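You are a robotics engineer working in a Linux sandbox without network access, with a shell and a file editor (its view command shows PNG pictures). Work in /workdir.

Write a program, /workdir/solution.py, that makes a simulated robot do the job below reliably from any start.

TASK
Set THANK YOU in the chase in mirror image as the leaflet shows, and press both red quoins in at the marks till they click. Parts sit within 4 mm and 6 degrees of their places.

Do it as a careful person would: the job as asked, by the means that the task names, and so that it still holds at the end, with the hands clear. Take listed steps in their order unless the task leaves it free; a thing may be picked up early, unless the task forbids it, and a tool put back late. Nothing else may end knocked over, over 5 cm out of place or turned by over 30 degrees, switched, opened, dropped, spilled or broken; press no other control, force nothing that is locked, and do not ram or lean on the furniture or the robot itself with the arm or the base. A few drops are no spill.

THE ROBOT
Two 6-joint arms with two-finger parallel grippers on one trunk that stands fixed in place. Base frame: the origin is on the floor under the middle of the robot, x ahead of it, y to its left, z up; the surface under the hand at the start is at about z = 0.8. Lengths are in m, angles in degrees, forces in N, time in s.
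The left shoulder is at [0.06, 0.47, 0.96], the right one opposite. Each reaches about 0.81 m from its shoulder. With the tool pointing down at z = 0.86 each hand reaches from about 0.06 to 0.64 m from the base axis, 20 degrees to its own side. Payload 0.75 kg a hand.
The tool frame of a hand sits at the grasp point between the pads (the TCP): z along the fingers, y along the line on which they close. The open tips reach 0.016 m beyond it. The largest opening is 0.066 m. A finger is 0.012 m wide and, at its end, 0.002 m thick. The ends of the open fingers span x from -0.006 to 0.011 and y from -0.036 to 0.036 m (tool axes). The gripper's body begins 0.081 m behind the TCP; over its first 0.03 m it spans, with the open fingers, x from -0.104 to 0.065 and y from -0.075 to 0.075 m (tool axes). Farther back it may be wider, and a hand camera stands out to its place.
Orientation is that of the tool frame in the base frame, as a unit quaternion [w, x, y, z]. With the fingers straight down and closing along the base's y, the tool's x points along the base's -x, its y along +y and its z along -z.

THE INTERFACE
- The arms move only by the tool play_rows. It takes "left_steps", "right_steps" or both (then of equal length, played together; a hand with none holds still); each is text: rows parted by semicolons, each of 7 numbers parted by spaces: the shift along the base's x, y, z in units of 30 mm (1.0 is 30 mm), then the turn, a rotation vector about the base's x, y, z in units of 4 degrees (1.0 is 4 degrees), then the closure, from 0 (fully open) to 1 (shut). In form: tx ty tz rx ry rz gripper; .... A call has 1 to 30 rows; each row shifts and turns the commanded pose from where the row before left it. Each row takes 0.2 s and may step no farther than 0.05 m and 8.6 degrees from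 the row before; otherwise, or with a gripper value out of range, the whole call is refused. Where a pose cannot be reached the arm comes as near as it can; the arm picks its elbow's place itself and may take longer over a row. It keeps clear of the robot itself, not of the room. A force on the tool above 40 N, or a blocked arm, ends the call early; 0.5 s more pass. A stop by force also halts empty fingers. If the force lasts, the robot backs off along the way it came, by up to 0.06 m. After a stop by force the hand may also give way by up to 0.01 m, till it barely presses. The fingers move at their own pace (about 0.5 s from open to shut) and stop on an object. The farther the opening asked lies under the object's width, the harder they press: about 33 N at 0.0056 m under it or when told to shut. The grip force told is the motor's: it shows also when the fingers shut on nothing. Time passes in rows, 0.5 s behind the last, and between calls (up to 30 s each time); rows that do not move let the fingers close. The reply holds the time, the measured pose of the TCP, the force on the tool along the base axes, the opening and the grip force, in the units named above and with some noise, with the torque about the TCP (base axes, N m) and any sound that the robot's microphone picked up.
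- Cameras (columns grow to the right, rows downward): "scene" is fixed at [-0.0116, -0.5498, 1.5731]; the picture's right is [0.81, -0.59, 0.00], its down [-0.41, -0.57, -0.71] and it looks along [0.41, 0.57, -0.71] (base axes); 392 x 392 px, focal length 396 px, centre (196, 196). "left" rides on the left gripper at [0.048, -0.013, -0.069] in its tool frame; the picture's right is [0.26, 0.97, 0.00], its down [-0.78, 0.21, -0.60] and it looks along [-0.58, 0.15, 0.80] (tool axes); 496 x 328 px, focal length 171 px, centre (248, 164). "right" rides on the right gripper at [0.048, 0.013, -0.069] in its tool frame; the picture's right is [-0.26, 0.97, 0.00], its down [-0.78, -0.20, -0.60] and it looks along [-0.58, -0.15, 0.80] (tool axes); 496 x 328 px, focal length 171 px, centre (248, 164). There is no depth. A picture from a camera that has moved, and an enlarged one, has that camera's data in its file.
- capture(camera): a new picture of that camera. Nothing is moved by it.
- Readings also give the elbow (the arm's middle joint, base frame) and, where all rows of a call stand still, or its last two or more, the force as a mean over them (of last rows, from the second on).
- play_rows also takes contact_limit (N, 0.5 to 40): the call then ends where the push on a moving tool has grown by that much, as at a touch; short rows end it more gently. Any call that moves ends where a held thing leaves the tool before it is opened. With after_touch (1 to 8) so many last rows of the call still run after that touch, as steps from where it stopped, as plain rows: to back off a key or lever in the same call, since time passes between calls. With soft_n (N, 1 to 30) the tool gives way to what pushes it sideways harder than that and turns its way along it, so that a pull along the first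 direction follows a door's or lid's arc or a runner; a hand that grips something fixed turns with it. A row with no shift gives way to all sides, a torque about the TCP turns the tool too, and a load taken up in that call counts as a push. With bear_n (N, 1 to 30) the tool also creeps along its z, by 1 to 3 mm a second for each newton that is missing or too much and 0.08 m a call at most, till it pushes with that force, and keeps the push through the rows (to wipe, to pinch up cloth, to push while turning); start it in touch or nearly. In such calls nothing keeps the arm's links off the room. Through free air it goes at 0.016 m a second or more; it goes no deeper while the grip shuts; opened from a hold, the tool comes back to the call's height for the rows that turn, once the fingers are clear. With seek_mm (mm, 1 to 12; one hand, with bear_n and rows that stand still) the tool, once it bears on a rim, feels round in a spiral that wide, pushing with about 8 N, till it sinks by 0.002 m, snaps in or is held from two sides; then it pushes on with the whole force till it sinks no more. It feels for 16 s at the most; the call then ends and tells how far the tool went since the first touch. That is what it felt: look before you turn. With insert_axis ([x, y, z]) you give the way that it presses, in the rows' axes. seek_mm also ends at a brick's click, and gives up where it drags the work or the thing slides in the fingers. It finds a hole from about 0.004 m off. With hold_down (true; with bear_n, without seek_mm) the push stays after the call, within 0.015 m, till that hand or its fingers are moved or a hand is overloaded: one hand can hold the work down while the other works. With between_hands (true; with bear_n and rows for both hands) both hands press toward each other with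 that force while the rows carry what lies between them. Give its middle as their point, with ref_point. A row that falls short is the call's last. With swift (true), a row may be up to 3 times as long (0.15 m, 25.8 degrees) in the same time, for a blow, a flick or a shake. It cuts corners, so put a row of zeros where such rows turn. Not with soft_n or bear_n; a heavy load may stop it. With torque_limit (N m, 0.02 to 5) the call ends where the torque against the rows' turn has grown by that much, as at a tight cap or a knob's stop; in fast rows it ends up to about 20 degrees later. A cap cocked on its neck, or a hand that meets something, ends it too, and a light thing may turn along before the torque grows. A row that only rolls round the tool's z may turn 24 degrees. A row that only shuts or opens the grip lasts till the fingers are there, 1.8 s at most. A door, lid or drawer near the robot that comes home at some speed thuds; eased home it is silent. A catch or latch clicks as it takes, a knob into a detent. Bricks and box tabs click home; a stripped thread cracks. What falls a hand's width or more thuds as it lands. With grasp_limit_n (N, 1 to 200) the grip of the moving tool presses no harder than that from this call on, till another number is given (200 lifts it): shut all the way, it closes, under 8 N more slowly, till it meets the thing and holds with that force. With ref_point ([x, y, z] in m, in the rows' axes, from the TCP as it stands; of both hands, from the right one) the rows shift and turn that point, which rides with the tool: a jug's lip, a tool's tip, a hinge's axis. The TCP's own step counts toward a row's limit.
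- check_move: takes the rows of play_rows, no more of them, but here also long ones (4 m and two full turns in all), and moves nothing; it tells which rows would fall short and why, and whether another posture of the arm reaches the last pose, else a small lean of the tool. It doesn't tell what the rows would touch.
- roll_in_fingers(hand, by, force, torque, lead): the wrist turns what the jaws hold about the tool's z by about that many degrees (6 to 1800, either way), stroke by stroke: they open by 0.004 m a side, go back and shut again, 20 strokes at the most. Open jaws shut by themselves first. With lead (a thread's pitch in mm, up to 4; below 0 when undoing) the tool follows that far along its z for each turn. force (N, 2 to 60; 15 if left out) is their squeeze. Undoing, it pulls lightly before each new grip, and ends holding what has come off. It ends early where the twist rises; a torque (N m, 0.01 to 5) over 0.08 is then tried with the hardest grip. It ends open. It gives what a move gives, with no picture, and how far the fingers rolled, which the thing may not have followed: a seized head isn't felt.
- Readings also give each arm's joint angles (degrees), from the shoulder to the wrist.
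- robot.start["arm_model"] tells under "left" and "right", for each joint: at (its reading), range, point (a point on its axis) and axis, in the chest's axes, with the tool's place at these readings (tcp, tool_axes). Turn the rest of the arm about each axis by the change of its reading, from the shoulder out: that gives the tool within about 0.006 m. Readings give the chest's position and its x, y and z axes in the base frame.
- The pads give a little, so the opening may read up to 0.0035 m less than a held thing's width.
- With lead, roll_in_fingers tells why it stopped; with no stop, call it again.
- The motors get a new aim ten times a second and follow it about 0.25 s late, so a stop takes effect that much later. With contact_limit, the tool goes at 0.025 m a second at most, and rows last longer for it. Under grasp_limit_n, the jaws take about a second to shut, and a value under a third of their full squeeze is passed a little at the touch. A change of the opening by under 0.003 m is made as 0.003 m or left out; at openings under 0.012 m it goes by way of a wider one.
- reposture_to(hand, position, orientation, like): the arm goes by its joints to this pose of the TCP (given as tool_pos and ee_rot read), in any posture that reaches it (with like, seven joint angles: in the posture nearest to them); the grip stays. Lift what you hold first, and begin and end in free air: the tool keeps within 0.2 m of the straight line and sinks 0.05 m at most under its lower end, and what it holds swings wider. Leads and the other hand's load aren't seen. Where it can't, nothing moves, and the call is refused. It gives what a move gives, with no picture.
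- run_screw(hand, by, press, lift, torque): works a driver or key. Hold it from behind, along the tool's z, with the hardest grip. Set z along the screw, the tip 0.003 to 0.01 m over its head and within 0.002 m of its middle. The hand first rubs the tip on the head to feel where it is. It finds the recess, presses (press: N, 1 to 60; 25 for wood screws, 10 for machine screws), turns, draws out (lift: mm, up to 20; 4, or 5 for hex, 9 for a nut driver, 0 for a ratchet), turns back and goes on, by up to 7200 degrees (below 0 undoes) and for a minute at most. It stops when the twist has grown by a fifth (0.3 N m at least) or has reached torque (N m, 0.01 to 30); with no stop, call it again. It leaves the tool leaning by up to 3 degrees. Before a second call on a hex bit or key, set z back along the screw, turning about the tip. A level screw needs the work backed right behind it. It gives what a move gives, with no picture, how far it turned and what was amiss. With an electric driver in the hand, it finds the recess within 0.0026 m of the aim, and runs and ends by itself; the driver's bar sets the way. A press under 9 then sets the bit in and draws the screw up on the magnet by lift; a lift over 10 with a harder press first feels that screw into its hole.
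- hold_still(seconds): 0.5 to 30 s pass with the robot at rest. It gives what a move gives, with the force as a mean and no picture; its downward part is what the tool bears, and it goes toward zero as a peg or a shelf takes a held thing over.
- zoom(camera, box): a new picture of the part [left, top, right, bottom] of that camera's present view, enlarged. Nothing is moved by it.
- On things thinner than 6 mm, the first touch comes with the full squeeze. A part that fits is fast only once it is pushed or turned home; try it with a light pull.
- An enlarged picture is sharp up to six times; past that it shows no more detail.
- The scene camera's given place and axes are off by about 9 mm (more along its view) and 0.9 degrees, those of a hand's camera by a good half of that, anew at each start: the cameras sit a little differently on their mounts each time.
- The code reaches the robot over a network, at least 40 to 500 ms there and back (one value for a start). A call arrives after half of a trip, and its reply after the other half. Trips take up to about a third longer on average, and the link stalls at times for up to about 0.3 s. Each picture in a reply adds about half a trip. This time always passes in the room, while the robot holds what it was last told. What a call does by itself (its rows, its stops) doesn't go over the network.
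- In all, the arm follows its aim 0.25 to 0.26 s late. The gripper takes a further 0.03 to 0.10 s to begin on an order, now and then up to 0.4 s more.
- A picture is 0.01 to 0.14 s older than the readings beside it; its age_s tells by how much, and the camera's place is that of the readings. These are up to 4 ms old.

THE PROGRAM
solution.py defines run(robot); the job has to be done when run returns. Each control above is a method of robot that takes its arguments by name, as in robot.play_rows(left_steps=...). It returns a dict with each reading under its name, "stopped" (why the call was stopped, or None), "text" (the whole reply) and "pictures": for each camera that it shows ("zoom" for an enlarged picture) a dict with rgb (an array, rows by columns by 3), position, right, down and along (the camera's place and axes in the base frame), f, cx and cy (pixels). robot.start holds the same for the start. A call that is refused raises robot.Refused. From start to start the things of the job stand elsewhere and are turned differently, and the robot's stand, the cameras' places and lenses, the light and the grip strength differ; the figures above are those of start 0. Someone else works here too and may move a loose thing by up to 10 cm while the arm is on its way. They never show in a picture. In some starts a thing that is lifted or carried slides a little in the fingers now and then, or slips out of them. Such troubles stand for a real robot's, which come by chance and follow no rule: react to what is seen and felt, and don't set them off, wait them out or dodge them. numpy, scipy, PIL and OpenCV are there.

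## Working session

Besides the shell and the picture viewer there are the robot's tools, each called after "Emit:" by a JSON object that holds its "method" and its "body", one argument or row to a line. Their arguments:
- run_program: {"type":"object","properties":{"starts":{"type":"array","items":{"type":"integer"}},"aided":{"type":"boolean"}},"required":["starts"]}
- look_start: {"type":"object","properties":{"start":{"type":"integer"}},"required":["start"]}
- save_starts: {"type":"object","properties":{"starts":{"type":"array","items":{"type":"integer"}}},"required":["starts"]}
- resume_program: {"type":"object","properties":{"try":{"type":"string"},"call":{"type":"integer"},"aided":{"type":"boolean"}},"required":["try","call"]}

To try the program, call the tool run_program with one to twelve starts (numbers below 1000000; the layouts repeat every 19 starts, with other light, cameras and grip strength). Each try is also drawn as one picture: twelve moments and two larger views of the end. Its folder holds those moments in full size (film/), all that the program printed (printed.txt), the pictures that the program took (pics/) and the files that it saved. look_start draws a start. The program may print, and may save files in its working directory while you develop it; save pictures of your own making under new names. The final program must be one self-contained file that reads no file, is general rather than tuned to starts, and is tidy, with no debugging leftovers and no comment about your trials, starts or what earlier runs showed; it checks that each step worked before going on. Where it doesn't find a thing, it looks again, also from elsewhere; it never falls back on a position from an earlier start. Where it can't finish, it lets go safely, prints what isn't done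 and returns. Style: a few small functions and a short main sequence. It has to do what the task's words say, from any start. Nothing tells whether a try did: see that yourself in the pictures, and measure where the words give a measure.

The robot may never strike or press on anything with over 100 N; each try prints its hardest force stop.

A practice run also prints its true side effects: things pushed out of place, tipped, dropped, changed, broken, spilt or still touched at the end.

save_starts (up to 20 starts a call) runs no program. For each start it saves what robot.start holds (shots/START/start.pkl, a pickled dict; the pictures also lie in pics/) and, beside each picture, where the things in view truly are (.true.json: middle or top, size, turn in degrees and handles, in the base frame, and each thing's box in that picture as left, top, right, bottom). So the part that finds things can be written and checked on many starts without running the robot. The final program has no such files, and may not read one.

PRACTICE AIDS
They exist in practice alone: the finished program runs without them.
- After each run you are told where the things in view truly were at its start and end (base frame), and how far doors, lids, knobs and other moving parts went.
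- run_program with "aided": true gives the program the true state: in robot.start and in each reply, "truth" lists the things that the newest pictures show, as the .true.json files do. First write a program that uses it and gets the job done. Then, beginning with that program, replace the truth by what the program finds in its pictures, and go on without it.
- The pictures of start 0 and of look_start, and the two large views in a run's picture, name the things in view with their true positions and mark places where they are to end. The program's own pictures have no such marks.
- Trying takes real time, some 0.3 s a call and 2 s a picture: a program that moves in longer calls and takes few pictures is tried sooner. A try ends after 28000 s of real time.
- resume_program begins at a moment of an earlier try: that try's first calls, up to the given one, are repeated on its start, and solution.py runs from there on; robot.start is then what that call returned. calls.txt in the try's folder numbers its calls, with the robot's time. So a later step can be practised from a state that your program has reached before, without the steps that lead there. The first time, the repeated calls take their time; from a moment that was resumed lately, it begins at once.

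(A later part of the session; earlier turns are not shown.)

```bash
cd /workdir; for s in 133 135 136 142 143 149; do echo "== $s"; grep -E "TROUBLE|lock|bear|unsnapped|slid|HEARD|JUMPED|Error|Failure" runs/028_start$s/notes.txt | cut -c1-170; done
```

```text
== 133
    8 #3 HEARD (taken)
   11 #5 HEARD (taken)
   14 #7 HEARD (taken)
   19 #9 HEARD (taken)
   21 #11 HEARD (taken)
   26 #13 HEARD (taken)
   31 #15 HEARD (taken)
   38 #18 HEARD (taken)
   43 #20 HEARD (taken)
   46 #22 HEARD (taken)
   49 #24 HEARD (taken)
   56 #26 HEARD (taken)
   59 #28 HEARD (taken)
   79 #32 HEARD (1.60 times; it has an f, cx and cy of its own)
   84 #34 HEARD (1.60 times; it has an f, cx and cy of its own)
   88 #36 HEARD (1.60 times; it has an f, cx and cy of its own)
   92 #38 HEARD (1.60 times; it has an f, cx and cy of its own)
   95 #40 HEARD (1.60 times; it has an f, cx and cy of its own)
   99 #42 HEARD (1.60 times; it has an f, cx and cy of its own)
  127 #45 HEARD (1.60 times; it has an f, cx and cy of its own)
  130 #47 HEARD (1.60 times; it has an f, cx and cy of its own)
  135 #49 HEARD (1.60 times; it has an f, cx and cy of its own)
  137 #51 HEARD (1.60 times; it has an f, cx and cy of its own)
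  142 #53 HEARD (1.60 times; it has an f, cx and cy of its own)
  146 #55 HEARD (1.60 times; it has an f, cx and cy of its own)
  149 #57 HEARD (1.60 times; it has an f, cx and cy of its own)
  154 #59 HEARD (1.60 times; it has an f, cx and cy of its own)
  197 #61 HEARD (1.60 times; it has an f, cx and cy of its own)
  199 #63 HEARD (1.60 times; it has an f, cx and cy of its own)
  204 #66 HEARD (taken)
  211 #71 HEARD (taken)
  216 #75 HEARD (taken)
  224 #80 HEARD (taken)
  228 #85 HEARD (taken)
  229 #89 slid -0.571 0.131
  238 #92 HEARD (taken)
  241 #96 HEARD (taken)
  253 #103 HEARD (taken)
  261 #108 HEARD (taken)
  266 #112 HEARD (taken)
  275 #117 HEARD (taken)
  280 #122 HEARD (taken)
  281 #126 slid 1.076 1.454
  297 #129 HEARD (taken)
  300 #133 HEARD (taken)
  311 #139 HEARD (taken)
  318 #144 HEARD (taken)
  336 #148 HEARD (taken)
  345 #153 HEARD (taken)
  359 #159 HEARD (taken)
  362 #163 HEARD (taken)
  368 #169 HEARD (taken)
  375 #174 HEARD (taken)
  391 #178 HEARD (taken)
  400 #183 HEARD (taken)
  416 #189 HEARD (taken)
  418 #193 HEARD (taken)
  432 #200 HEARD (taken)
  440 #205 HEARD (taken)
  450 #209 HEARD (taken)
  458 #214 HEARD (taken)
  463 #219 HEARD (taken)
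  475 #225 HEARD (taken)
  482 #230 HEARD (taken)
  498 #234 HEARD (taken)
  507 #239 HEARD (taken)
  512 #244 HEARD (taken)
  516 #250 HEARD (taken)
  524 #255 HEARD (taken)
  531 #259 HEARD (taken)
  541 #264 HEARD (taken)
  546 #269 HEARD (taken)
  549 #275 HEARD (taken)
  557 #280 HEARD (taken)
  562 #284 HEARD (taken)
  572 #289 HEARD (taken)
  579 #294 HEARD (taken)
  584 #300 HEARD (taken)
  592 #305 HEARD (taken)
  599 #309 HEARD (taken)
  613 #314 HEARD (taken)
  619 #319 HEARD (taken)
  629 #326 HEARD (taken)
  638 #331 HEARD (taken)
  657 #335 HEARD (taken)
  666 #340 HEARD (taken)
  682 #345 HEARD (taken)
  682 #349 slid 3.986 8.669
  691 #350 HEARD (taken)
  691 #354 slid 4.049 4.332
  719 #357 HEARD (taken)
  723 #361 HEARD (taken)
  735 #368 HEARD (taken)
  743 #373 HEARD (taken)
  750 #377 HEARD (taken)
  760 #382 HEARD (taken)
  765 #387 HEARD (taken)
  770 #393 HEARD (taken)
  778 #398 HEARD (taken)
  783 #402 HEARD (taken)
  793 #407 HEARD (taken)
  798 #412 HEARD (taken)
  810 #418 HEARD (taken)
  818 #423 HEARD (taken)
  824 #427 HEARD (taken)
  834 #432 HEARD (taken)
  839 #437 HEARD (taken)
  843 #443 HEARD (taken)
  852 #448 HEARD (taken)
  869 #452 HEARD (taken)
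  878 #457 HEARD (taken)
  884 #462 HEARD (taken)
  889 #468 HEARD (taken)
  897 #473 HEARD (taken)
  912 #477 HEARD (taken)
  929 #482 HEARD (taken)
  935 #487 HEARD (taken)
  943 #494 HEARD (taken)
  951 #499 HEARD (taken)
  957 #503 HEARD (taken)
  969 #508 HEARD (taken)
  982 #513 HEARD (taken)
  982 #517 slid 0.428 2.517
 1003 #520 HEARD (taken)
 1013 #524 HEARD (taken)
 1024 #530 HEARD (taken)
 1030 #534 HEARD (stopped in row 6 (right hand): the held thing left the tool; the commanded pose is now the measured one)
 1030 #535 TROUBLE the right arm was stopped
 1035 #536 HEARD (1.60 times; it has an f, cx and cy of its own)
 1039 #538 HEARD (1.60 times; it has an f, cx and cy of its own)
 1043 #540 HEARD (1.60 times; it has an f, cx and cy of its own)
 1046 #542 HEARD (1.60 times; it has an f, cx and cy of its own)
 1051 #544 HEARD (1.60 times; it has an f, cx and cy of its own)
 1063 #546 HEARD (taken)
 1070 #551 HEARD (taken)
 1087 #555 HEARD (taken)
 1097 #560 HEARD (taken)
 1120 #567 HEARD (taken)
 1132 #572 HEARD (taken)
 1137 #577 TROUBLE the border part did not go in
 1147 #578 HEARD (taken)
 1160 #583 HEARD (taken)
 1167 #588 TROUBLE the border part did not go in
 1177 #589 HEARD (taken)
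 1185 #594 HEARD (taken)
 1194 #599 HEARD (taken)
 1194 #603 slid 0.551 1.268
 1213 #606 HEARD (taken)
 1216 #610 HEARD (taken)
 1216 #614 placed border [-0.8 -1.   7.8  0.6  8.8  1.2] 0.461 JUMPED
 1220 #615 HEARD (taken)
 1225 #619 HEARD (taken)
 1226 #623 placed border [-0.8 -1.3  7.8 -0.1  8.9  1.3] 0.440 JUMPED
 1226 #623 TROUBLE the border part does not stand as it should
 1232 #624 HEARD (taken)
 1239 #629 HEARD (taken)
 1242 #633 HEARD (taken)
 1253 #638 HEARD (taken)
 1259 #643 TROUBLE the border part did not go in
 1266 #644 HEARD (taken)
 1277 #649 HEARD (taken)
 1283 #654 TROUBLE the border part did not go in
 1292 #655 HEARD (taken)
 1308 #660 HEARD (taken)
 1314 #665 TROUBLE the border part did not go in
 1320 #666 HEARD (taken)
 1325 #671 HEARD (taken)
 1335 #676 TROUBLE the other hand missed the border part
 1345 #678 HEARD (taken)
 1351 #683 HEARD (taken)
 1366 #690 HEARD (taken)
 1374 #695 HEARD (taken)
 1378 #700 TROUBLE the border part did not go in
 1381 #701 HEARD (taken)
 1389 #706 HEARD (taken)
 1393 #711 TROUBLE the border part did not go in
 1399 #712 HEARD (taken)
 1405 #717 HEARD (taken)
 1408 #721 HEARD (taken)
 1413 #726 HEARD (taken)
 1418 #729 HEARD (stopped in row 11 (right hand): the held thing left the tool; the commanded pose is now the measured one)
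 1418 #730 TROUBLE the right arm was stopped on its way
 1424 #732 HEARD (1.60 times; it has an f, cx and cy of its own)
 1428 #734 HEARD (1.60 times; it has an f, cx and cy of its own)
 1431 #736 HEARD (1.60 times; it has an f, cx and cy of its own)
 1434 #738 HEARD (1.60 times; it has an f, cx and cy of its own)
 1437 #740 HEARD (1.60 times; it has an f, cx and cy of its own)
 1443 #742 HEARD (1.60 times; it has an f, cx and cy of its own)
 1447 #744 HEARD (1.60 times; it has an f, cx and cy of its own)
 1449 #746 HEARD (1.60 times; it has an f, cx and cy of its own)
 1457 #748 HEARD (1.60 times; it has an f, cx and cy of its own)
 1459 #750 HEARD (1.60 times; it has an f, cx and cy of its own)
 1462 #752 HEARD (1.60 times; it has an f, cx and cy of its own)
 1470 #754 HEARD (1.60 times; it has an f, cx and cy of its own)
 1476 #756 HEARD (1.60 times; it has an f, cx and cy of its own)
 1478 #758 HEARD (1.60 times; it has an f, cx and cy of its own)
 1487 #760 HEARD (1.60 times; it has an f, cx and cy of its own)
 1489 #762 HEARD (1.60 times; it has an f, cx and cy of its own)
 1491 #764 HEARD (1.60 times; it has an f, cx and cy of its own)
 1493 #766 HEARD (1.60 times; it has an f, cx and cy of its own)
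 1494 #768 HEARD (1.60 times; it has an f, cx and cy of its own)
 1501 #770 HEARD (1.60 times; it has an f, cx and cy of its own)
 1503 #772 HEARD (1.60 times; it has an f, cx and cy of its own)
 1506 #774 HEARD (1.60 times; it has an f, cx and cy of its own)
 1514 #776 HEARD (1.60 times; it has an f, cx and cy of its own)
 1516 #778 HEARD (1.60 times; it has an f, cx and cy of its own)
 1518 #780 HEARD (1.60 times; it has an f, cx and cy of its own)
 1527 #782 HEARD (1.60 times; it has an f, cx and cy of its own)
 1531 #784 HEARD (1.60 times; it has an f, cx and cy of its own)
 1533 #786 HEARD (1.60 times; it has an f, cx and cy of its own)
 1542 #788 HEARD (1.60 times; it has an f, cx and cy of its own)
 1545 #790 HEARD (1.60 times; it has an f, cx and cy of its own)
 1548 #792 HEARD (1.60 times; it has an f, cx and cy of its own)
 1552 #794 HEARD (1.60 times; it has an f, cx and cy of its own)
 1555 #796 HEARD (1.60 times; it has an f, cx and cy of its own)
 1560 #798 HEARD (1.60 times; it has an f, cx and cy of its own)
 1563 #800 HEARD (1.60 times; it has an f, cx and cy of its own)
 1565 #802 HEARD (1.60 times; it has an f, cx and cy of its own)
 1573 #804 HEARD (1.60 times; it has an f, cx and cy of its own)
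 1577 #806 HEARD (1.60 times; it has an f, cx and cy of its own)
 1580 #808 HEARD (1.60 times; it has an f, cx and cy of its own)
 1587 #810 HEARD (1.60 times; it has an f, cx and cy of its own)
 1590 #812 HEARD (1.60 times; it has an f, cx and cy of its own)
 1594 #814 HEARD (1.60 times; it has an f, cx and cy of its own)
    raise Failure(f"a {part.kind} part is lost")
<run_path>.Failure: a border part is lost
 1602 #816 HEARD (taken)
== 135
    6 #3 HEARD (taken)
    8 #5 HEARD (taken)
   13 #7 HEARD (taken)
   17 #9 HEARD (taken)
   20 #11 HEARD (taken)
   28 #13 HEARD (taken)
   31 #15 HEARD (taken)
   37 #18 HEARD (taken)
   40 #20 HEARD (taken)
   44 #22 HEARD (taken)
   47 #24 HEARD (taken)
   56 #26 HEARD (taken)
   60 #28 HEARD (taken)
   79 #32 HEARD (1.60 times; it has an f, cx and cy of its own)
   82 #34 HEARD (1.60 times; it has an f, cx and cy of its own)
   86 #36 HEARD (1.60 times; it has an f, cx and cy of its own)
   91 #38 HEARD (1.60 times; it has an f, cx and cy of its own)
   95 #40 HEARD (1.60 times; it has an f, cx and cy of its own)
   97 #42 HEARD (1.60 times; it has an f, cx and cy of its own)
  125 #45 HEARD (1.60 times; it has an f, cx and cy of its own)
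  128 #47 HEARD (1.60 times; it has an f, cx and cy of its own)
  131 #49 HEARD (1.60 times; it has an f, cx and cy of its own)
  134 #51 HEARD (1.60 times; it has an f, cx and cy of its own)
  137 #53 HEARD (1.60 times; it has an f, cx and cy of its own)
  139 #55 HEARD (1.60 times; it has an f, cx and cy of its own)
  143 #57 HEARD (1.60 times; it has an f, cx and cy of its own)
  146 #59 HEARD (1.60 times; it has an f, cx and cy of its own)
  216 #62 HEARD (taken)
  223 #67 HEARD (taken)
  227 #71 HEARD (taken)
  235 #76 HEARD (taken)
  239 #81 HEARD (taken)
  239 #85 slid -2.066 -0.581
  249 #88 HEARD (taken)
  254 #92 HEARD (taken)
  265 #99 HEARD (taken)
  271 #104 HEARD (taken)
  276 #108 HEARD (taken)
  284 #113 HEARD (taken)
  289 #118 HEARD (taken)
  289 #122 slid -1.204 -0.258
  298 #125 HEARD (taken)
  307 #129 HEARD (taken)
  318 #135 HEARD (taken)
  324 #140 HEARD (taken)
  339 #144 HEARD (taken)
  348 #149 HEARD (taken)
  362 #155 HEARD (taken)
  365 #159 HEARD (taken)
  380 #166 HEARD (taken)
  384 #170 HEARD (taken)
  391 #175 HEARD (taken)
  395 #179 HEARD (taken)
  403 #184 HEARD (taken)
  413 #190 HEARD (taken)
  422 #194 HEARD (taken)
  423 #198 placed spacer [ 5.7  3.9  6.2  0.8 -5.3  1.3] 0.551 JUMPED
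  428 #199 HEARD (taken)
  430 #203 HEARD (taken)
  431 #207 placed spacer [ 4.2  3.   8.4  0.2 -8.7  0.2] 0.523 JUMPED
  431 #207 TROUBLE the spacer part does not stand as it should
  443 #208 HEARD (taken)
  449 #213 HEARD (taken)
  458 #217 HEARD (taken)
  468 #222 HEARD (taken)
  473 #227 TROUBLE the spacer part did not go in
  481 #228 HEARD (taken)
  490 #233 HEARD (taken)
  495 #238 TROUBLE the spacer part did not go in
  505 #239 HEARD (taken)
  514 #244 HEARD (taken)
  522 #249 TROUBLE the spacer part did not go in
  525 #250 HEARD (taken)
  535 #255 HEARD (taken)
  541 #260 TROUBLE the spacer part did not go in
  545 #261 HEARD (taken)
  554 #266 HEARD (taken)
  559 #271 TROUBLE the spacer part did not go in
  571 #272 HEARD (taken)
  580 #277 HEARD (taken)
  586 #282 TROUBLE the spacer part did not go in
  597 #283 HEARD (taken)
  605 #288 HEARD (taken)
  614 #294 HEARD (taken)
  618 #298 HEARD (taken)
  618 #302 placed spacer [0.3 3.2 8.5 0.2 8.7 0.8] 0.520 JUMPED
  629 #303 HEARD (taken)
  637 #307 HEARD (taken)
  638 #311 placed spacer [-7.3  3.2  9.7  0.5  8.9  0.8] 0.603 JUMPED
  638 #311 TROUBLE the spacer part does not stand as it should
  656 #314 HEARD (taken)
  664 #319 HEARD (taken)
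  680 #323 HEARD (taken)
  690 #328 HEARD (taken)
  697 #333 TROUBLE the spacer part did not go in
  700 #334 HEARD (taken)
  711 #339 HEARD (taken)
  717 #344 TROUBLE the spacer part did not go in
  721 #345 HEARD (taken)
  732 #350 HEARD (taken)
  738 #355 TROUBLE the spacer part did not go in
  741 #356 HEARD (taken)
  752 #361 HEARD (taken)
  758 #366 TROUBLE the spacer part did not go in
  762 #367 HEARD (taken)
  773 #372 HEARD (taken)
  779 #377 TROUBLE the spacer part did not go in
  783 #378 HEARD (taken)
  793 #383 HEARD (taken)
  807 #389 HEARD (taken)
  809 #393 HEARD (taken)
  824 #400 HEARD (taken)
  832 #405 HEARD (taken)
  840 #409 HEARD (taken)
  850 #414 HEARD (taken)
  855 #419 HEARD (taken)
  860 #425 HEARD (taken)
  867 #430 HEARD (taken)
  874 #434 HEARD (taken)
  883 #439 HEARD (taken)
  888 #444 HEARD (taken)
  893 #450 HEARD (taken)
  900 #455 HEARD (taken)
  908 #459 HEARD (taken)
  917 #464 HEARD (taken)
  922 #469 HEARD (taken)
  927 #475 HEARD (taken)
  934 #480 HEARD (taken)
  950 #484 HEARD (taken)
  959 #489 HEARD (taken)
  965 #494 HEARD (taken)
  970 #500 HEARD (taken)
  977 #505 HEARD (taken)
  984 #509 HEARD (taken)
  999 #514 HEARD (taken)
 1004 #519 HEARD (taken)
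 1013 #525 HEARD (taken)
 1020 #529 HEARD (taken)
 1027 #534 TROUBLE the fingers missed the spacer part
 1029 #535 HEARD (1.60 times; it has an f, cx and cy of its own)
 1034 #537 HEARD (1.60 times; it has an f, cx and cy of its own)
 1037 #539 HEARD (1.60 times; it has an f, cx and cy of its own)
 1039 #541 HEARD (1.60 times; it has an f, cx and cy of its own)
 1042 #543 HEARD (1.60 times; it has an f, cx and cy of its own)
 1050 #545 HEARD (1.60 times; it has an f, cx and cy of its own)
 1056 #547 HEARD (1.60 times; it has an f, cx and cy of its own)
 1059 #549 HEARD (1.60 times; it has an f, cx and cy of its own)
 1067 #551 HEARD (1.60 times; it has an f, cx and cy of its own)
 1071 #553 HEARD (1.60 times; it has an f, cx and cy of its own)
 1074 #555 HEARD (1.60 times; it has an f, cx and cy of its own)
 1084 #557 HEARD (1.60 times; it has an f, cx and cy of its own)
 1087 #559 HEARD (1.60 times; it has an f, cx and cy of its own)
 1090 #561 HEARD (1.60 times; it has an f, cx and cy of its own)
 1100 #563 HEARD (1.60 times; it has an f, cx and cy of its own)
 1103 #565 HEARD (1.60 times; it has an f, cx and cy of its own)
 1106 #567 HEARD (1.60 times; it has an f, cx and cy of its own)
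 1109 #569 HEARD (1.60 times; it has an f, cx and cy of its own)
 1112 #571 HEARD (1.60 times; it has an f, cx and cy of its own)
 1123 #574 HEARD (taken)
 1130 #579 HEARD (taken)
 1137 #583 HEARD (taken)
 1148 #588 HEARD (taken)
 1160 #593 HEARD (taken)
 1160 #597 TROUBLE the chase is not where it was
 1172 #599 HEARD (taken)
 1177 #602 HEARD (taken)
 1180 #605 HEARD (taken)
 1186 #608 HEARD (taken)
 1189 #611 HEARD (taken)
 1200 #616 HEARD (taken)
 1206 #621 TROUBLE the spacer part did not go in
 1209 #622 HEARD (taken)
< truncated lines 403-649 >
...25 #44 HEARD (1.60 times; it has an f, cx and cy of its own)
  128 #46 HEARD (1.60 times; it has an f, cx and cy of its own)
  130 #48 HEARD (1.60 times; it has an f, cx and cy of its own)
  142 #50 HEARD (1.60 times; it has an f, cx and cy of its own)
  145 #52 HEARD (1.60 times; it has an f, cx and cy of its own)
  149 #54 HEARD (1.60 times; it has an f, cx and cy of its own)
  153 #56 HEARD (1.60 times; it has an f, cx and cy of its own)
  155 #58 HEARD (1.60 times; it has an f, cx and cy of its own)
  174 #61 HEARD (1.60 times; it has an f, cx and cy of its own)
  176 #63 HEARD (1.60 times; it has an f, cx and cy of its own)
  180 #65 HEARD (1.60 times; it has an f, cx and cy of its own)
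  184 #67 HEARD (1.60 times; it has an f, cx and cy of its own)
  187 #69 HEARD (1.60 times; it has an f, cx and cy of its own)
  191 #71 HEARD (1.60 times; it has an f, cx and cy of its own)
  196 #73 HEARD (1.60 times; it has an f, cx and cy of its own)
  199 #75 HEARD (1.60 times; it has an f, cx and cy of its own)
  227 #77 HEARD (1.60 times; it has an f, cx and cy of its own)
  230 #79 HEARD (1.60 times; it has an f, cx and cy of its own)
  262 #82 HEARD (taken)
  270 #87 HEARD (taken)
  275 #91 HEARD (taken)
  282 #96 HEARD (taken)
  287 #101 HEARD (taken)
  287 #105 slid 0.274 2.135
  298 #108 HEARD (taken)
  302 #112 HEARD (taken)
  310 #119 HEARD (taken)
  316 #124 HEARD (taken)
  325 #128 HEARD (taken)
  333 #133 HEARD (taken)
  338 #138 HEARD (taken)
  338 #142 slid -0.659 -0.118
  348 #145 HEARD (taken)
  352 #149 HEARD (taken)
  358 #155 HEARD (taken)
  362 #159 HEARD (taken)
  366 #163 HEARD (taken)
  373 #168 HEARD (taken)
  388 #172 HEARD (taken)
  397 #177 HEARD (taken)
  405 #183 HEARD (taken)
  411 #187 HEARD (taken)
  417 #193 HEARD (taken)
  424 #198 HEARD (taken)
  441 #202 HEARD (taken)
  449 #207 HEARD (taken)
  458 #213 HEARD (taken)
  464 #217 HEARD (taken)
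  476 #224 HEARD (taken)
  484 #229 HEARD (taken)
  499 #233 HEARD (taken)
  508 #238 HEARD (taken)
  513 #243 HEARD (taken)
  517 #249 HEARD (taken)
  524 #254 HEARD (taken)
  529 #258 HEARD (taken)
  537 #263 HEARD (taken)
  543 #268 HEARD (taken)
  548 #274 HEARD (taken)
  556 #279 HEARD (taken)
  562 #283 HEARD (taken)
  571 #288 HEARD (taken)
  576 #293 HEARD (taken)
  581 #299 HEARD (taken)
  589 #304 HEARD (taken)
  595 #308 HEARD (taken)
  604 #313 HEARD (taken)
  609 #318 HEARD (taken)
  613 #324 HEARD (taken)
  620 #329 HEARD (taken)
  626 #333 HEARD (taken)
  641 #338 HEARD (taken)
  646 #343 HEARD (taken)
  654 #350 HEARD (taken)
  661 #355 HEARD (taken)
  669 #359 HEARD (taken)
  681 #364 HEARD (taken)
  692 #369 HEARD (taken)
  692 #373 slid 0.536 0.846
  708 #376 HEARD (taken)
  714 #380 HEARD (taken)
  724 #387 HEARD (taken)
  732 #392 HEARD (taken)
  741 #396 HEARD (taken)
  751 #401 HEARD (taken)
  756 #406 HEARD (taken)
  761 #412 HEARD (taken)
  769 #417 HEARD (taken)
  775 #421 HEARD (taken)
  786 #426 HEARD (taken)
  791 #431 HEARD (taken)
  796 #437 HEARD (taken)
  804 #442 HEARD (taken)
  811 #446 HEARD (taken)
  821 #451 HEARD (taken)
  827 #456 HEARD (taken)
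  837 #462 HEARD (taken)
  846 #467 HEARD (taken)
  861 #471 HEARD (taken)
  871 #476 HEARD (taken)
  878 #481 HEARD (taken)
  882 #487 HEARD (taken)
  890 #492 HEARD (taken)
  894 #496 HEARD (taken)
  911 #501 HEARD (taken)
  917 #506 HEARD (taken)
  928 #513 HEARD (taken)
  935 #518 HEARD (taken)
  945 #522 HEARD (taken)
  953 #527 HEARD (taken)
  973 #534 HEARD (taken)
  986 #539 HEARD (taken)
  997 #544 HEARD (taken)
  997 #548 slid 0.320 0.937
 1018 #551 HEARD (taken)
 1024 #555 HEARD (taken)
 1034 #562 HEARD (taken)
 1041 #567 HEARD (taken)
 1048 #571 HEARD (taken)
 1060 #576 HEARD (taken)
 1070 #581 HEARD (taken)
 1070 #585 slid -1.361 -0.050
 1089 #588 HEARD (taken)
 1092 #592 HEARD (taken)
 1099 #598 HEARD (taken)
 1105 #603 HEARD (taken)
 1111 #607 HEARD (taken)
 1125 #612 HEARD (taken)
 1136 #617 HEARD (taken)
 1136 #621 slid -0.561 0.111
 1155 #624 HEARD (taken)
 1158 #628 HEARD (taken)
 1171 #635 HEARD (taken)
 1177 #640 HEARD (taken)
 1184 #644 HEARD (taken)
 1191 #649 HEARD (taken)
 1197 #653 HEARD (taken)
 1205 #658 HEARD (taken)
 1212 #662 HEARD (taken)
 1228 #667 HEARD (taken)
 1229 #671 lock [1.131  2.1967 1.4276] [0.214  0.8775 0.4728]
 1245 #671 bear 35 False [ 0.2     0.2949 -0.3999]
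 1248 #671 HEARD (taken)
 1249 #675 unsnapped [0.9616 2.2751 1.3108] [0.2354 0.8108 0.4787]
 1255 #676 HEARD (taken)
 1255 #680 lock [0.7601 0.5565 2.6125] [0.0184 0.6094 0.2386]
 1261 #680 HEARD (heard: snap)
 1261 #680 bear 29 True [-0.0973  0.743  -1.3007]
 1268 #683 HEARD (taken)
 1274 #688 HEARD (taken)
 1281 #692 HEARD (taken)
 1288 #697 HEARD (taken)
 1291 #701 HEARD (taken)
 1297 #706 HEARD (taken)
 1302 #710 HEARD (taken)
 1317 #715 HEARD (taken)
 1318 #719 lock [1.4657 2.5036 2.1848] [0.52   0.5916 0.8168]
 1330 #719 HEARD (heard: snap)
 1330 #719 bear 35 True [-2.4038  1.4059 -1.9274]
 1340 #722 HEARD (taken)
 1342 #726 HEARD (taken)
== 143
    5 #3 HEARD (taken)
    8 #5 HEARD (taken)
   11 #7 HEARD (taken)
   15 #9 HEARD (taken)
   17 #11 HEARD (taken)
   26 #13 HEARD (taken)
   31 #15 HEARD (taken)
   37 #18 HEARD (taken)
   41 #20 HEARD (taken)
   45 #22 HEARD (taken)
   48 #24 HEARD (taken)
   57 #26 HEARD (taken)
   61 #28 HEARD (taken)
   76 #32 HEARD (1.60 times; it has an f, cx and cy of its own)
   78 #34 HEARD (1.60 times; it has an f, cx and cy of its own)
   83 #36 HEARD (1.60 times; it has an f, cx and cy of its own)
   86 #38 HEARD (1.60 times; it has an f, cx and cy of its own)
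   89 #40 HEARD (1.60 times; it has an f, cx and cy of its own)
   93 #42 HEARD (1.60 times; it has an f, cx and cy of its own)
  117 #45 HEARD (1.60 times; it has an f, cx and cy of its own)
  120 #47 HEARD (1.60 times; it has an f, cx and cy of its own)
  122 #49 HEARD (1.60 times; it has an f, cx and cy of its own)
  128 #51 HEARD (1.60 times; it has an f, cx and cy of its own)
  131 #53 HEARD (1.60 times; it has an f, cx and cy of its own)
  133 #55 HEARD (1.60 times; it has an f, cx and cy of its own)
  136 #57 HEARD (1.60 times; it has an f, cx and cy of its own)
  139 #59 HEARD (1.60 times; it has an f, cx and cy of its own)
  190 #63 HEARD (taken)
  198 #68 HEARD (taken)
  214 #72 HEARD (taken)
  222 #77 HEARD (taken)
  250 #84 HEARD (taken)
  259 #89 HEARD (taken)
  263 #94 HEARD (taken)
  264 #98 slid -0.585 0.751
  274 #101 HEARD (taken)
  283 #105 HEARD (taken)
  289 #112 HEARD (taken)
  296 #117 HEARD (taken)
  304 #121 HEARD (taken)
  312 #126 HEARD (taken)
  316 #131 HEARD (taken)
  317 #135 slid -0.175 0.163
  327 #138 HEARD (taken)
  337 #142 HEARD (taken)
  343 #148 HEARD (taken)
  350 #153 HEARD (taken)
  358 #157 HEARD (taken)
  367 #162 HEARD (taken)
  374 #167 TROUBLE the border part did not go in
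  378 #168 HEARD (taken)
  387 #173 HEARD (taken)
  395 #178 TROUBLE the border part did not go in
  403 #179 HEARD (taken)
  411 #184 HEARD (taken)
  428 #191 HEARD (taken)
  437 #196 HEARD (taken)
  444 #202 HEARD (taken)
  450 #206 HEARD (taken)
  461 #213 HEARD (taken)
  468 #218 HEARD (taken)
  475 #222 HEARD (taken)
  484 #227 HEARD (taken)
  492 #233 HEARD (taken)
  497 #237 HEARD (taken)
  510 #244 HEARD (taken)
  517 #249 HEARD (taken)
  523 #253 HEARD (taken)
  532 #258 HEARD (taken)
  536 #263 HEARD (taken)
  541 #269 HEARD (taken)
  549 #274 HEARD (taken)
  554 #278 HEARD (taken)
  562 #283 HEARD (taken)
  567 #288 HEARD (taken)
  571 #294 HEARD (taken)
  578 #299 HEARD (taken)
  584 #303 HEARD (taken)
  593 #308 HEARD (taken)
  598 #313 HEARD (taken)
  601 #319 HEARD (taken)
  609 #324 HEARD (taken)
  623 #328 HEARD (taken)
  631 #333 HEARD (taken)
  636 #338 HEARD (taken)
  641 #344 HEARD (taken)
  648 #349 HEARD (taken)
  662 #353 HEARD (taken)
  675 #358 HEARD (taken)
  680 #363 HEARD (taken)
  688 #370 HEARD (taken)
  695 #375 HEARD (taken)
  703 #379 HEARD (taken)
  715 #384 HEARD (taken)
  727 #389 HEARD (taken)
  728 #393 slid -0.570 0.534
  743 #396 HEARD (taken)
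  748 #400 HEARD (taken)
  758 #407 HEARD (taken)
  766 #412 HEARD (taken)
  773 #416 HEARD (taken)
  782 #421 HEARD (taken)
  788 #426 HEARD (taken)
  792 #432 HEARD (taken)
  799 #437 HEARD (taken)
  804 #441 HEARD (taken)
  814 #446 HEARD (taken)
  820 #451 HEARD (taken)
  824 #457 HEARD (taken)
  832 #462 HEARD (taken)
  838 #466 HEARD (taken)
  847 #471 HEARD (taken)
  854 #476 HEARD (taken)
  860 #482 HEARD (taken)
  867 #487 HEARD (taken)
  876 #491 HEARD (taken)
  885 #496 HEARD (taken)
  890 #501 HEARD (taken)
  901 #507 HEARD (taken)
  908 #512 HEARD (taken)
  923 #516 HEARD (taken)
  938 #521 HEARD (taken)
  943 #526 HEARD (taken)
  950 #533 HEARD (taken)
  957 #538 HEARD (taken)
  965 #542 HEARD (taken)
  977 #547 HEARD (taken)
  987 #552 HEARD (taken)
  987 #556 slid 0.265 1.126
 1007 #559 HEARD (taken)
 1012 #563 HEARD (taken)
 1018 #569 HEARD (taken)
 1026 #574 HEARD (taken)
 1032 #578 HEARD (taken)
 1044 #583 HEARD (taken)
 1053 #588 HEARD (taken)
 1053 #592 slid -0.683 0.034
 1072 #595 HEARD (taken)
 1076 #599 HEARD (taken)
 1086 #605 HEARD (taken)
 1092 #610 HEARD (taken)
 1098 #614 HEARD (taken)
 1109 #619 HEARD (taken)
 1119 #624 HEARD (taken)
 1119 #628 slid -1.592 -1.239
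 1135 #631 HEARD (taken)
 1138 #635 HEARD (taken)
 1150 #642 HEARD (taken)
 1156 #647 HEARD (taken)
 1166 #651 HEARD (taken)
 1174 #656 HEARD (taken)
 1181 #660 HEARD (taken)
 1187 #665 HEARD (taken)
 1193 #669 HEARD (taken)
 1206 #674 HEARD (taken)
 1207 #678 lock [1.2424 2.0137 1.5449] [0.0681 0.6486 0.3682]
 1216 #678 HEARD (heard: snap)
 1216 #678 bear 29 True [-1.9094  1.7621 -0.3836]
 1226 #681 HEARD (taken)
 1233 #686 HEARD (taken)
 1242 #690 HEARD (taken)
 1249 #695 HEARD (taken)
 1254 #699 HEARD (taken)
 1259 #704 HEARD (taken)
 1264 #708 HEARD (taken)
 1276 #713 HEARD (taken)
 1276 #717 lock [2.3618 1.9284 5.4302] [0.494  0.2596 0.7811]
 1291 #717 bear 35 False [-0.1516  0.5577 -1.4163]
 1295 #717 HEARD (taken)
 1295 #721 unsnapped [3.2867 1.9445 5.4032] [0.5848 0.2621 0.884 ]
 1303 #722 HEARD (taken)
 1303 #726 lock [0.6756 0.0175 3.8579] [0.3884 0.1536 0.5922]
 1310 #726 HEARD (heard: snap)
 1310 #726 bear 29 True [-0.6885  1.7119 -1.1635]
 1316 #729 HEARD (taken)
 1319 #733 HEARD (taken)
== 149
    5 #3 HEARD (taken)
    8 #5 HEARD (taken)
   12 #7 HEARD (taken)
   15 #9 HEARD (taken)
   18 #11 HEARD (taken)
   26 #13 HEARD (taken)
   31 #15 HEARD (taken)
   37 #18 HEARD (taken)
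   41 #20 HEARD (taken)
   45 #22 HEARD (taken)
   48 #24 HEARD (taken)
   56 #26 HEARD (taken)
   59 #28 HEARD (taken)
   74 #32 HEARD (1.60 times; it has an f, cx and cy of its own)
   77 #34 HEARD (1.60 times; it has an f, cx and cy of its own)
   80 #36 HEARD (1.60 times; it has an f, cx and cy of its own)
   84 #38 HEARD (1.60 times; it has an f, cx and cy of its own)
   87 #40 HEARD (1.60 times; it has an f, cx and cy of its own)
   92 #42 HEARD (1.60 times; it has an f, cx and cy of its own)
  114 #45 HEARD (1.60 times; it has an f, cx and cy of its own)
  119 #47 HEARD (1.60 times; it has an f, cx and cy of its own)
  121 #49 HEARD (1.60 times; it has an f, cx and cy of its own)
  126 #51 HEARD (1.60 times; it has an f, cx and cy of its own)
  128 #53 HEARD (1.60 times; it has an f, cx and cy of its own)
  133 #55 HEARD (1.60 times; it has an f, cx and cy of its own)
  141 #57 HEARD (1.60 times; it has an f, cx and cy of its own)
  145 #59 HEARD (1.60 times; it has an f, cx and cy of its own)
  205 #63 HEARD (taken)
  212 #68 HEARD (taken)
  231 #72 HEARD (taken)
  239 #77 HEARD (taken)
  268 #84 HEARD (taken)
  276 #89 HEARD (taken)
  280 #94 HEARD (taken)
  281 #98 slid -0.260 0.852
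  292 #101 HEARD (taken)
  302 #105 HEARD (taken)
  309 #112 HEARD (taken)
  316 #117 HEARD (taken)
  326 #121 HEARD (taken)
  334 #126 HEARD (taken)
  339 #131 HEARD (taken)
  339 #135 slid -0.327 0.207
  351 #138 HEARD (taken)
  356 #142 HEARD (taken)
  366 #148 HEARD (taken)
  373 #153 HEARD (taken)
  388 #157 HEARD (taken)
  397 #162 HEARD (taken)
  405 #168 HEARD (taken)
  415 #172 HEARD (taken)
  428 #178 HEARD (taken)
  436 #183 HEARD (taken)
  440 #187 HEARD (taken)
  449 #192 HEARD (taken)
  457 #198 HEARD (taken)
  462 #202 HEARD (taken)
  474 #209 HEARD (taken)
  481 #214 HEARD (taken)
  496 #218 HEARD (taken)
  504 #223 HEARD (taken)
  509 #228 HEARD (taken)
  514 #234 HEARD (taken)
  522 #239 HEARD (taken)
  529 #243 HEARD (taken)
  538 #248 HEARD (taken)
  543 #253 HEARD (taken)
  556 #259 HEARD (taken)
  564 #264 HEARD (taken)
  570 #268 HEARD (taken)
  578 #273 HEARD (taken)
  585 #278 HEARD (taken)
  588 #284 HEARD (taken)
  595 #289 HEARD (taken)
  600 #293 HEARD (taken)
  609 #298 HEARD (taken)
  615 #303 HEARD (taken)
  625 #309 HEARD (taken)
  632 #314 HEARD (taken)
  639 #318 HEARD (taken)
  653 #323 HEARD (taken)
  659 #328 HEARD (taken)
  669 #335 HEARD (taken)
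  677 #340 HEARD (taken)
  696 #344 HEARD (taken)
  707 #349 HEARD (taken)
  720 #354 HEARD (taken)
  720 #358 slid 3.225 4.461
  739 #361 HEARD (taken)
  749 #365 HEARD (taken)
  762 #372 HEARD (taken)
  769 #377 HEARD (taken)
  776 #381 HEARD (taken)
  786 #386 HEARD (taken)
  791 #391 HEARD (taken)
  797 #397 HEARD (taken)
  805 #402 HEARD (taken)
  810 #406 HEARD (taken)
  819 #411 HEARD (taken)
  825 #416 HEARD (taken)
  829 #422 HEARD (taken)
  837 #427 HEARD (taken)
  843 #431 HEARD (taken)
  854 #436 HEARD (taken)
  859 #441 HEARD (taken)
  864 #447 HEARD (taken)
  872 #452 HEARD (taken)
  880 #456 HEARD (taken)
  889 #461 HEARD (taken)
  895 #466 HEARD (taken)
  900 #472 HEARD (taken)
  907 #477 HEARD (taken)
  913 #481 HEARD (taken)
  930 #486 HEARD (taken)
  935 #491 HEARD (taken)
  942 #498 HEARD (taken)
  950 #503 HEARD (taken)
  957 #507 HEARD (taken)
  969 #512 HEARD (taken)
  982 #517 HEARD (taken)
  982 #521 slid 0.082 3.907
 1007 #524 HEARD (taken)
 1013 #528 HEARD (taken)
 1020 #534 HEARD (taken)
 1028 #539 HEARD (taken)
 1035 #543 HEARD (taken)
 1045 #548 HEARD (taken)
 1053 #553 HEARD (taken)
 1054 #557 slid -0.808 -0.578
 1071 #560 HEARD (taken)
 1079 #564 HEARD (taken)
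 1084 #570 HEARD (taken)
 1091 #575 HEARD (taken)
 1110 #579 HEARD (taken)
 1120 #584 HEARD (taken)
 1130 #589 HEARD (taken)
 1131 #593 slid 0.291 2.040
 1160 #596 HEARD (taken)
 1165 #600 HEARD (taken)
 1174 #607 HEARD (taken)
 1182 #612 HEARD (taken)
 1193 #616 HEARD (taken)
 1201 #621 HEARD (taken)
 1205 #625 HEARD (taken)
 1211 #630 HEARD (taken)
 1223 #634 HEARD (taken)
 1232 #639 HEARD (taken)
 1233 #643 lock [0.9308 0.6626 1.7794] [0.1775 0.5395 0.3995]
 1239 #643 HEARD (heard: snap)
 1239 #643 bear 29 True [-1.0392  0.3549 -1.7079]
 1254 #646 HEARD (taken)
 1260 #651 HEARD (taken)
 1267 #655 HEARD (taken)
 1273 #660 HEARD (taken)
 1277 #664 HEARD (taken)
 1283 #669 HEARD (taken)
 1288 #673 HEARD (taken)
 1301 #678 HEARD (taken)
 1302 #682 lock [0.0896 1.7765 2.8203] [0.4796 0.4495 0.8604]
 1314 #682 HEARD (heard: snap)
 1314 #682 bear 35 True [-2.3134 -0.1705 -2.3017]
 1324 #685 HEARD (taken)
 1327 #689 HEARD (taken)
```

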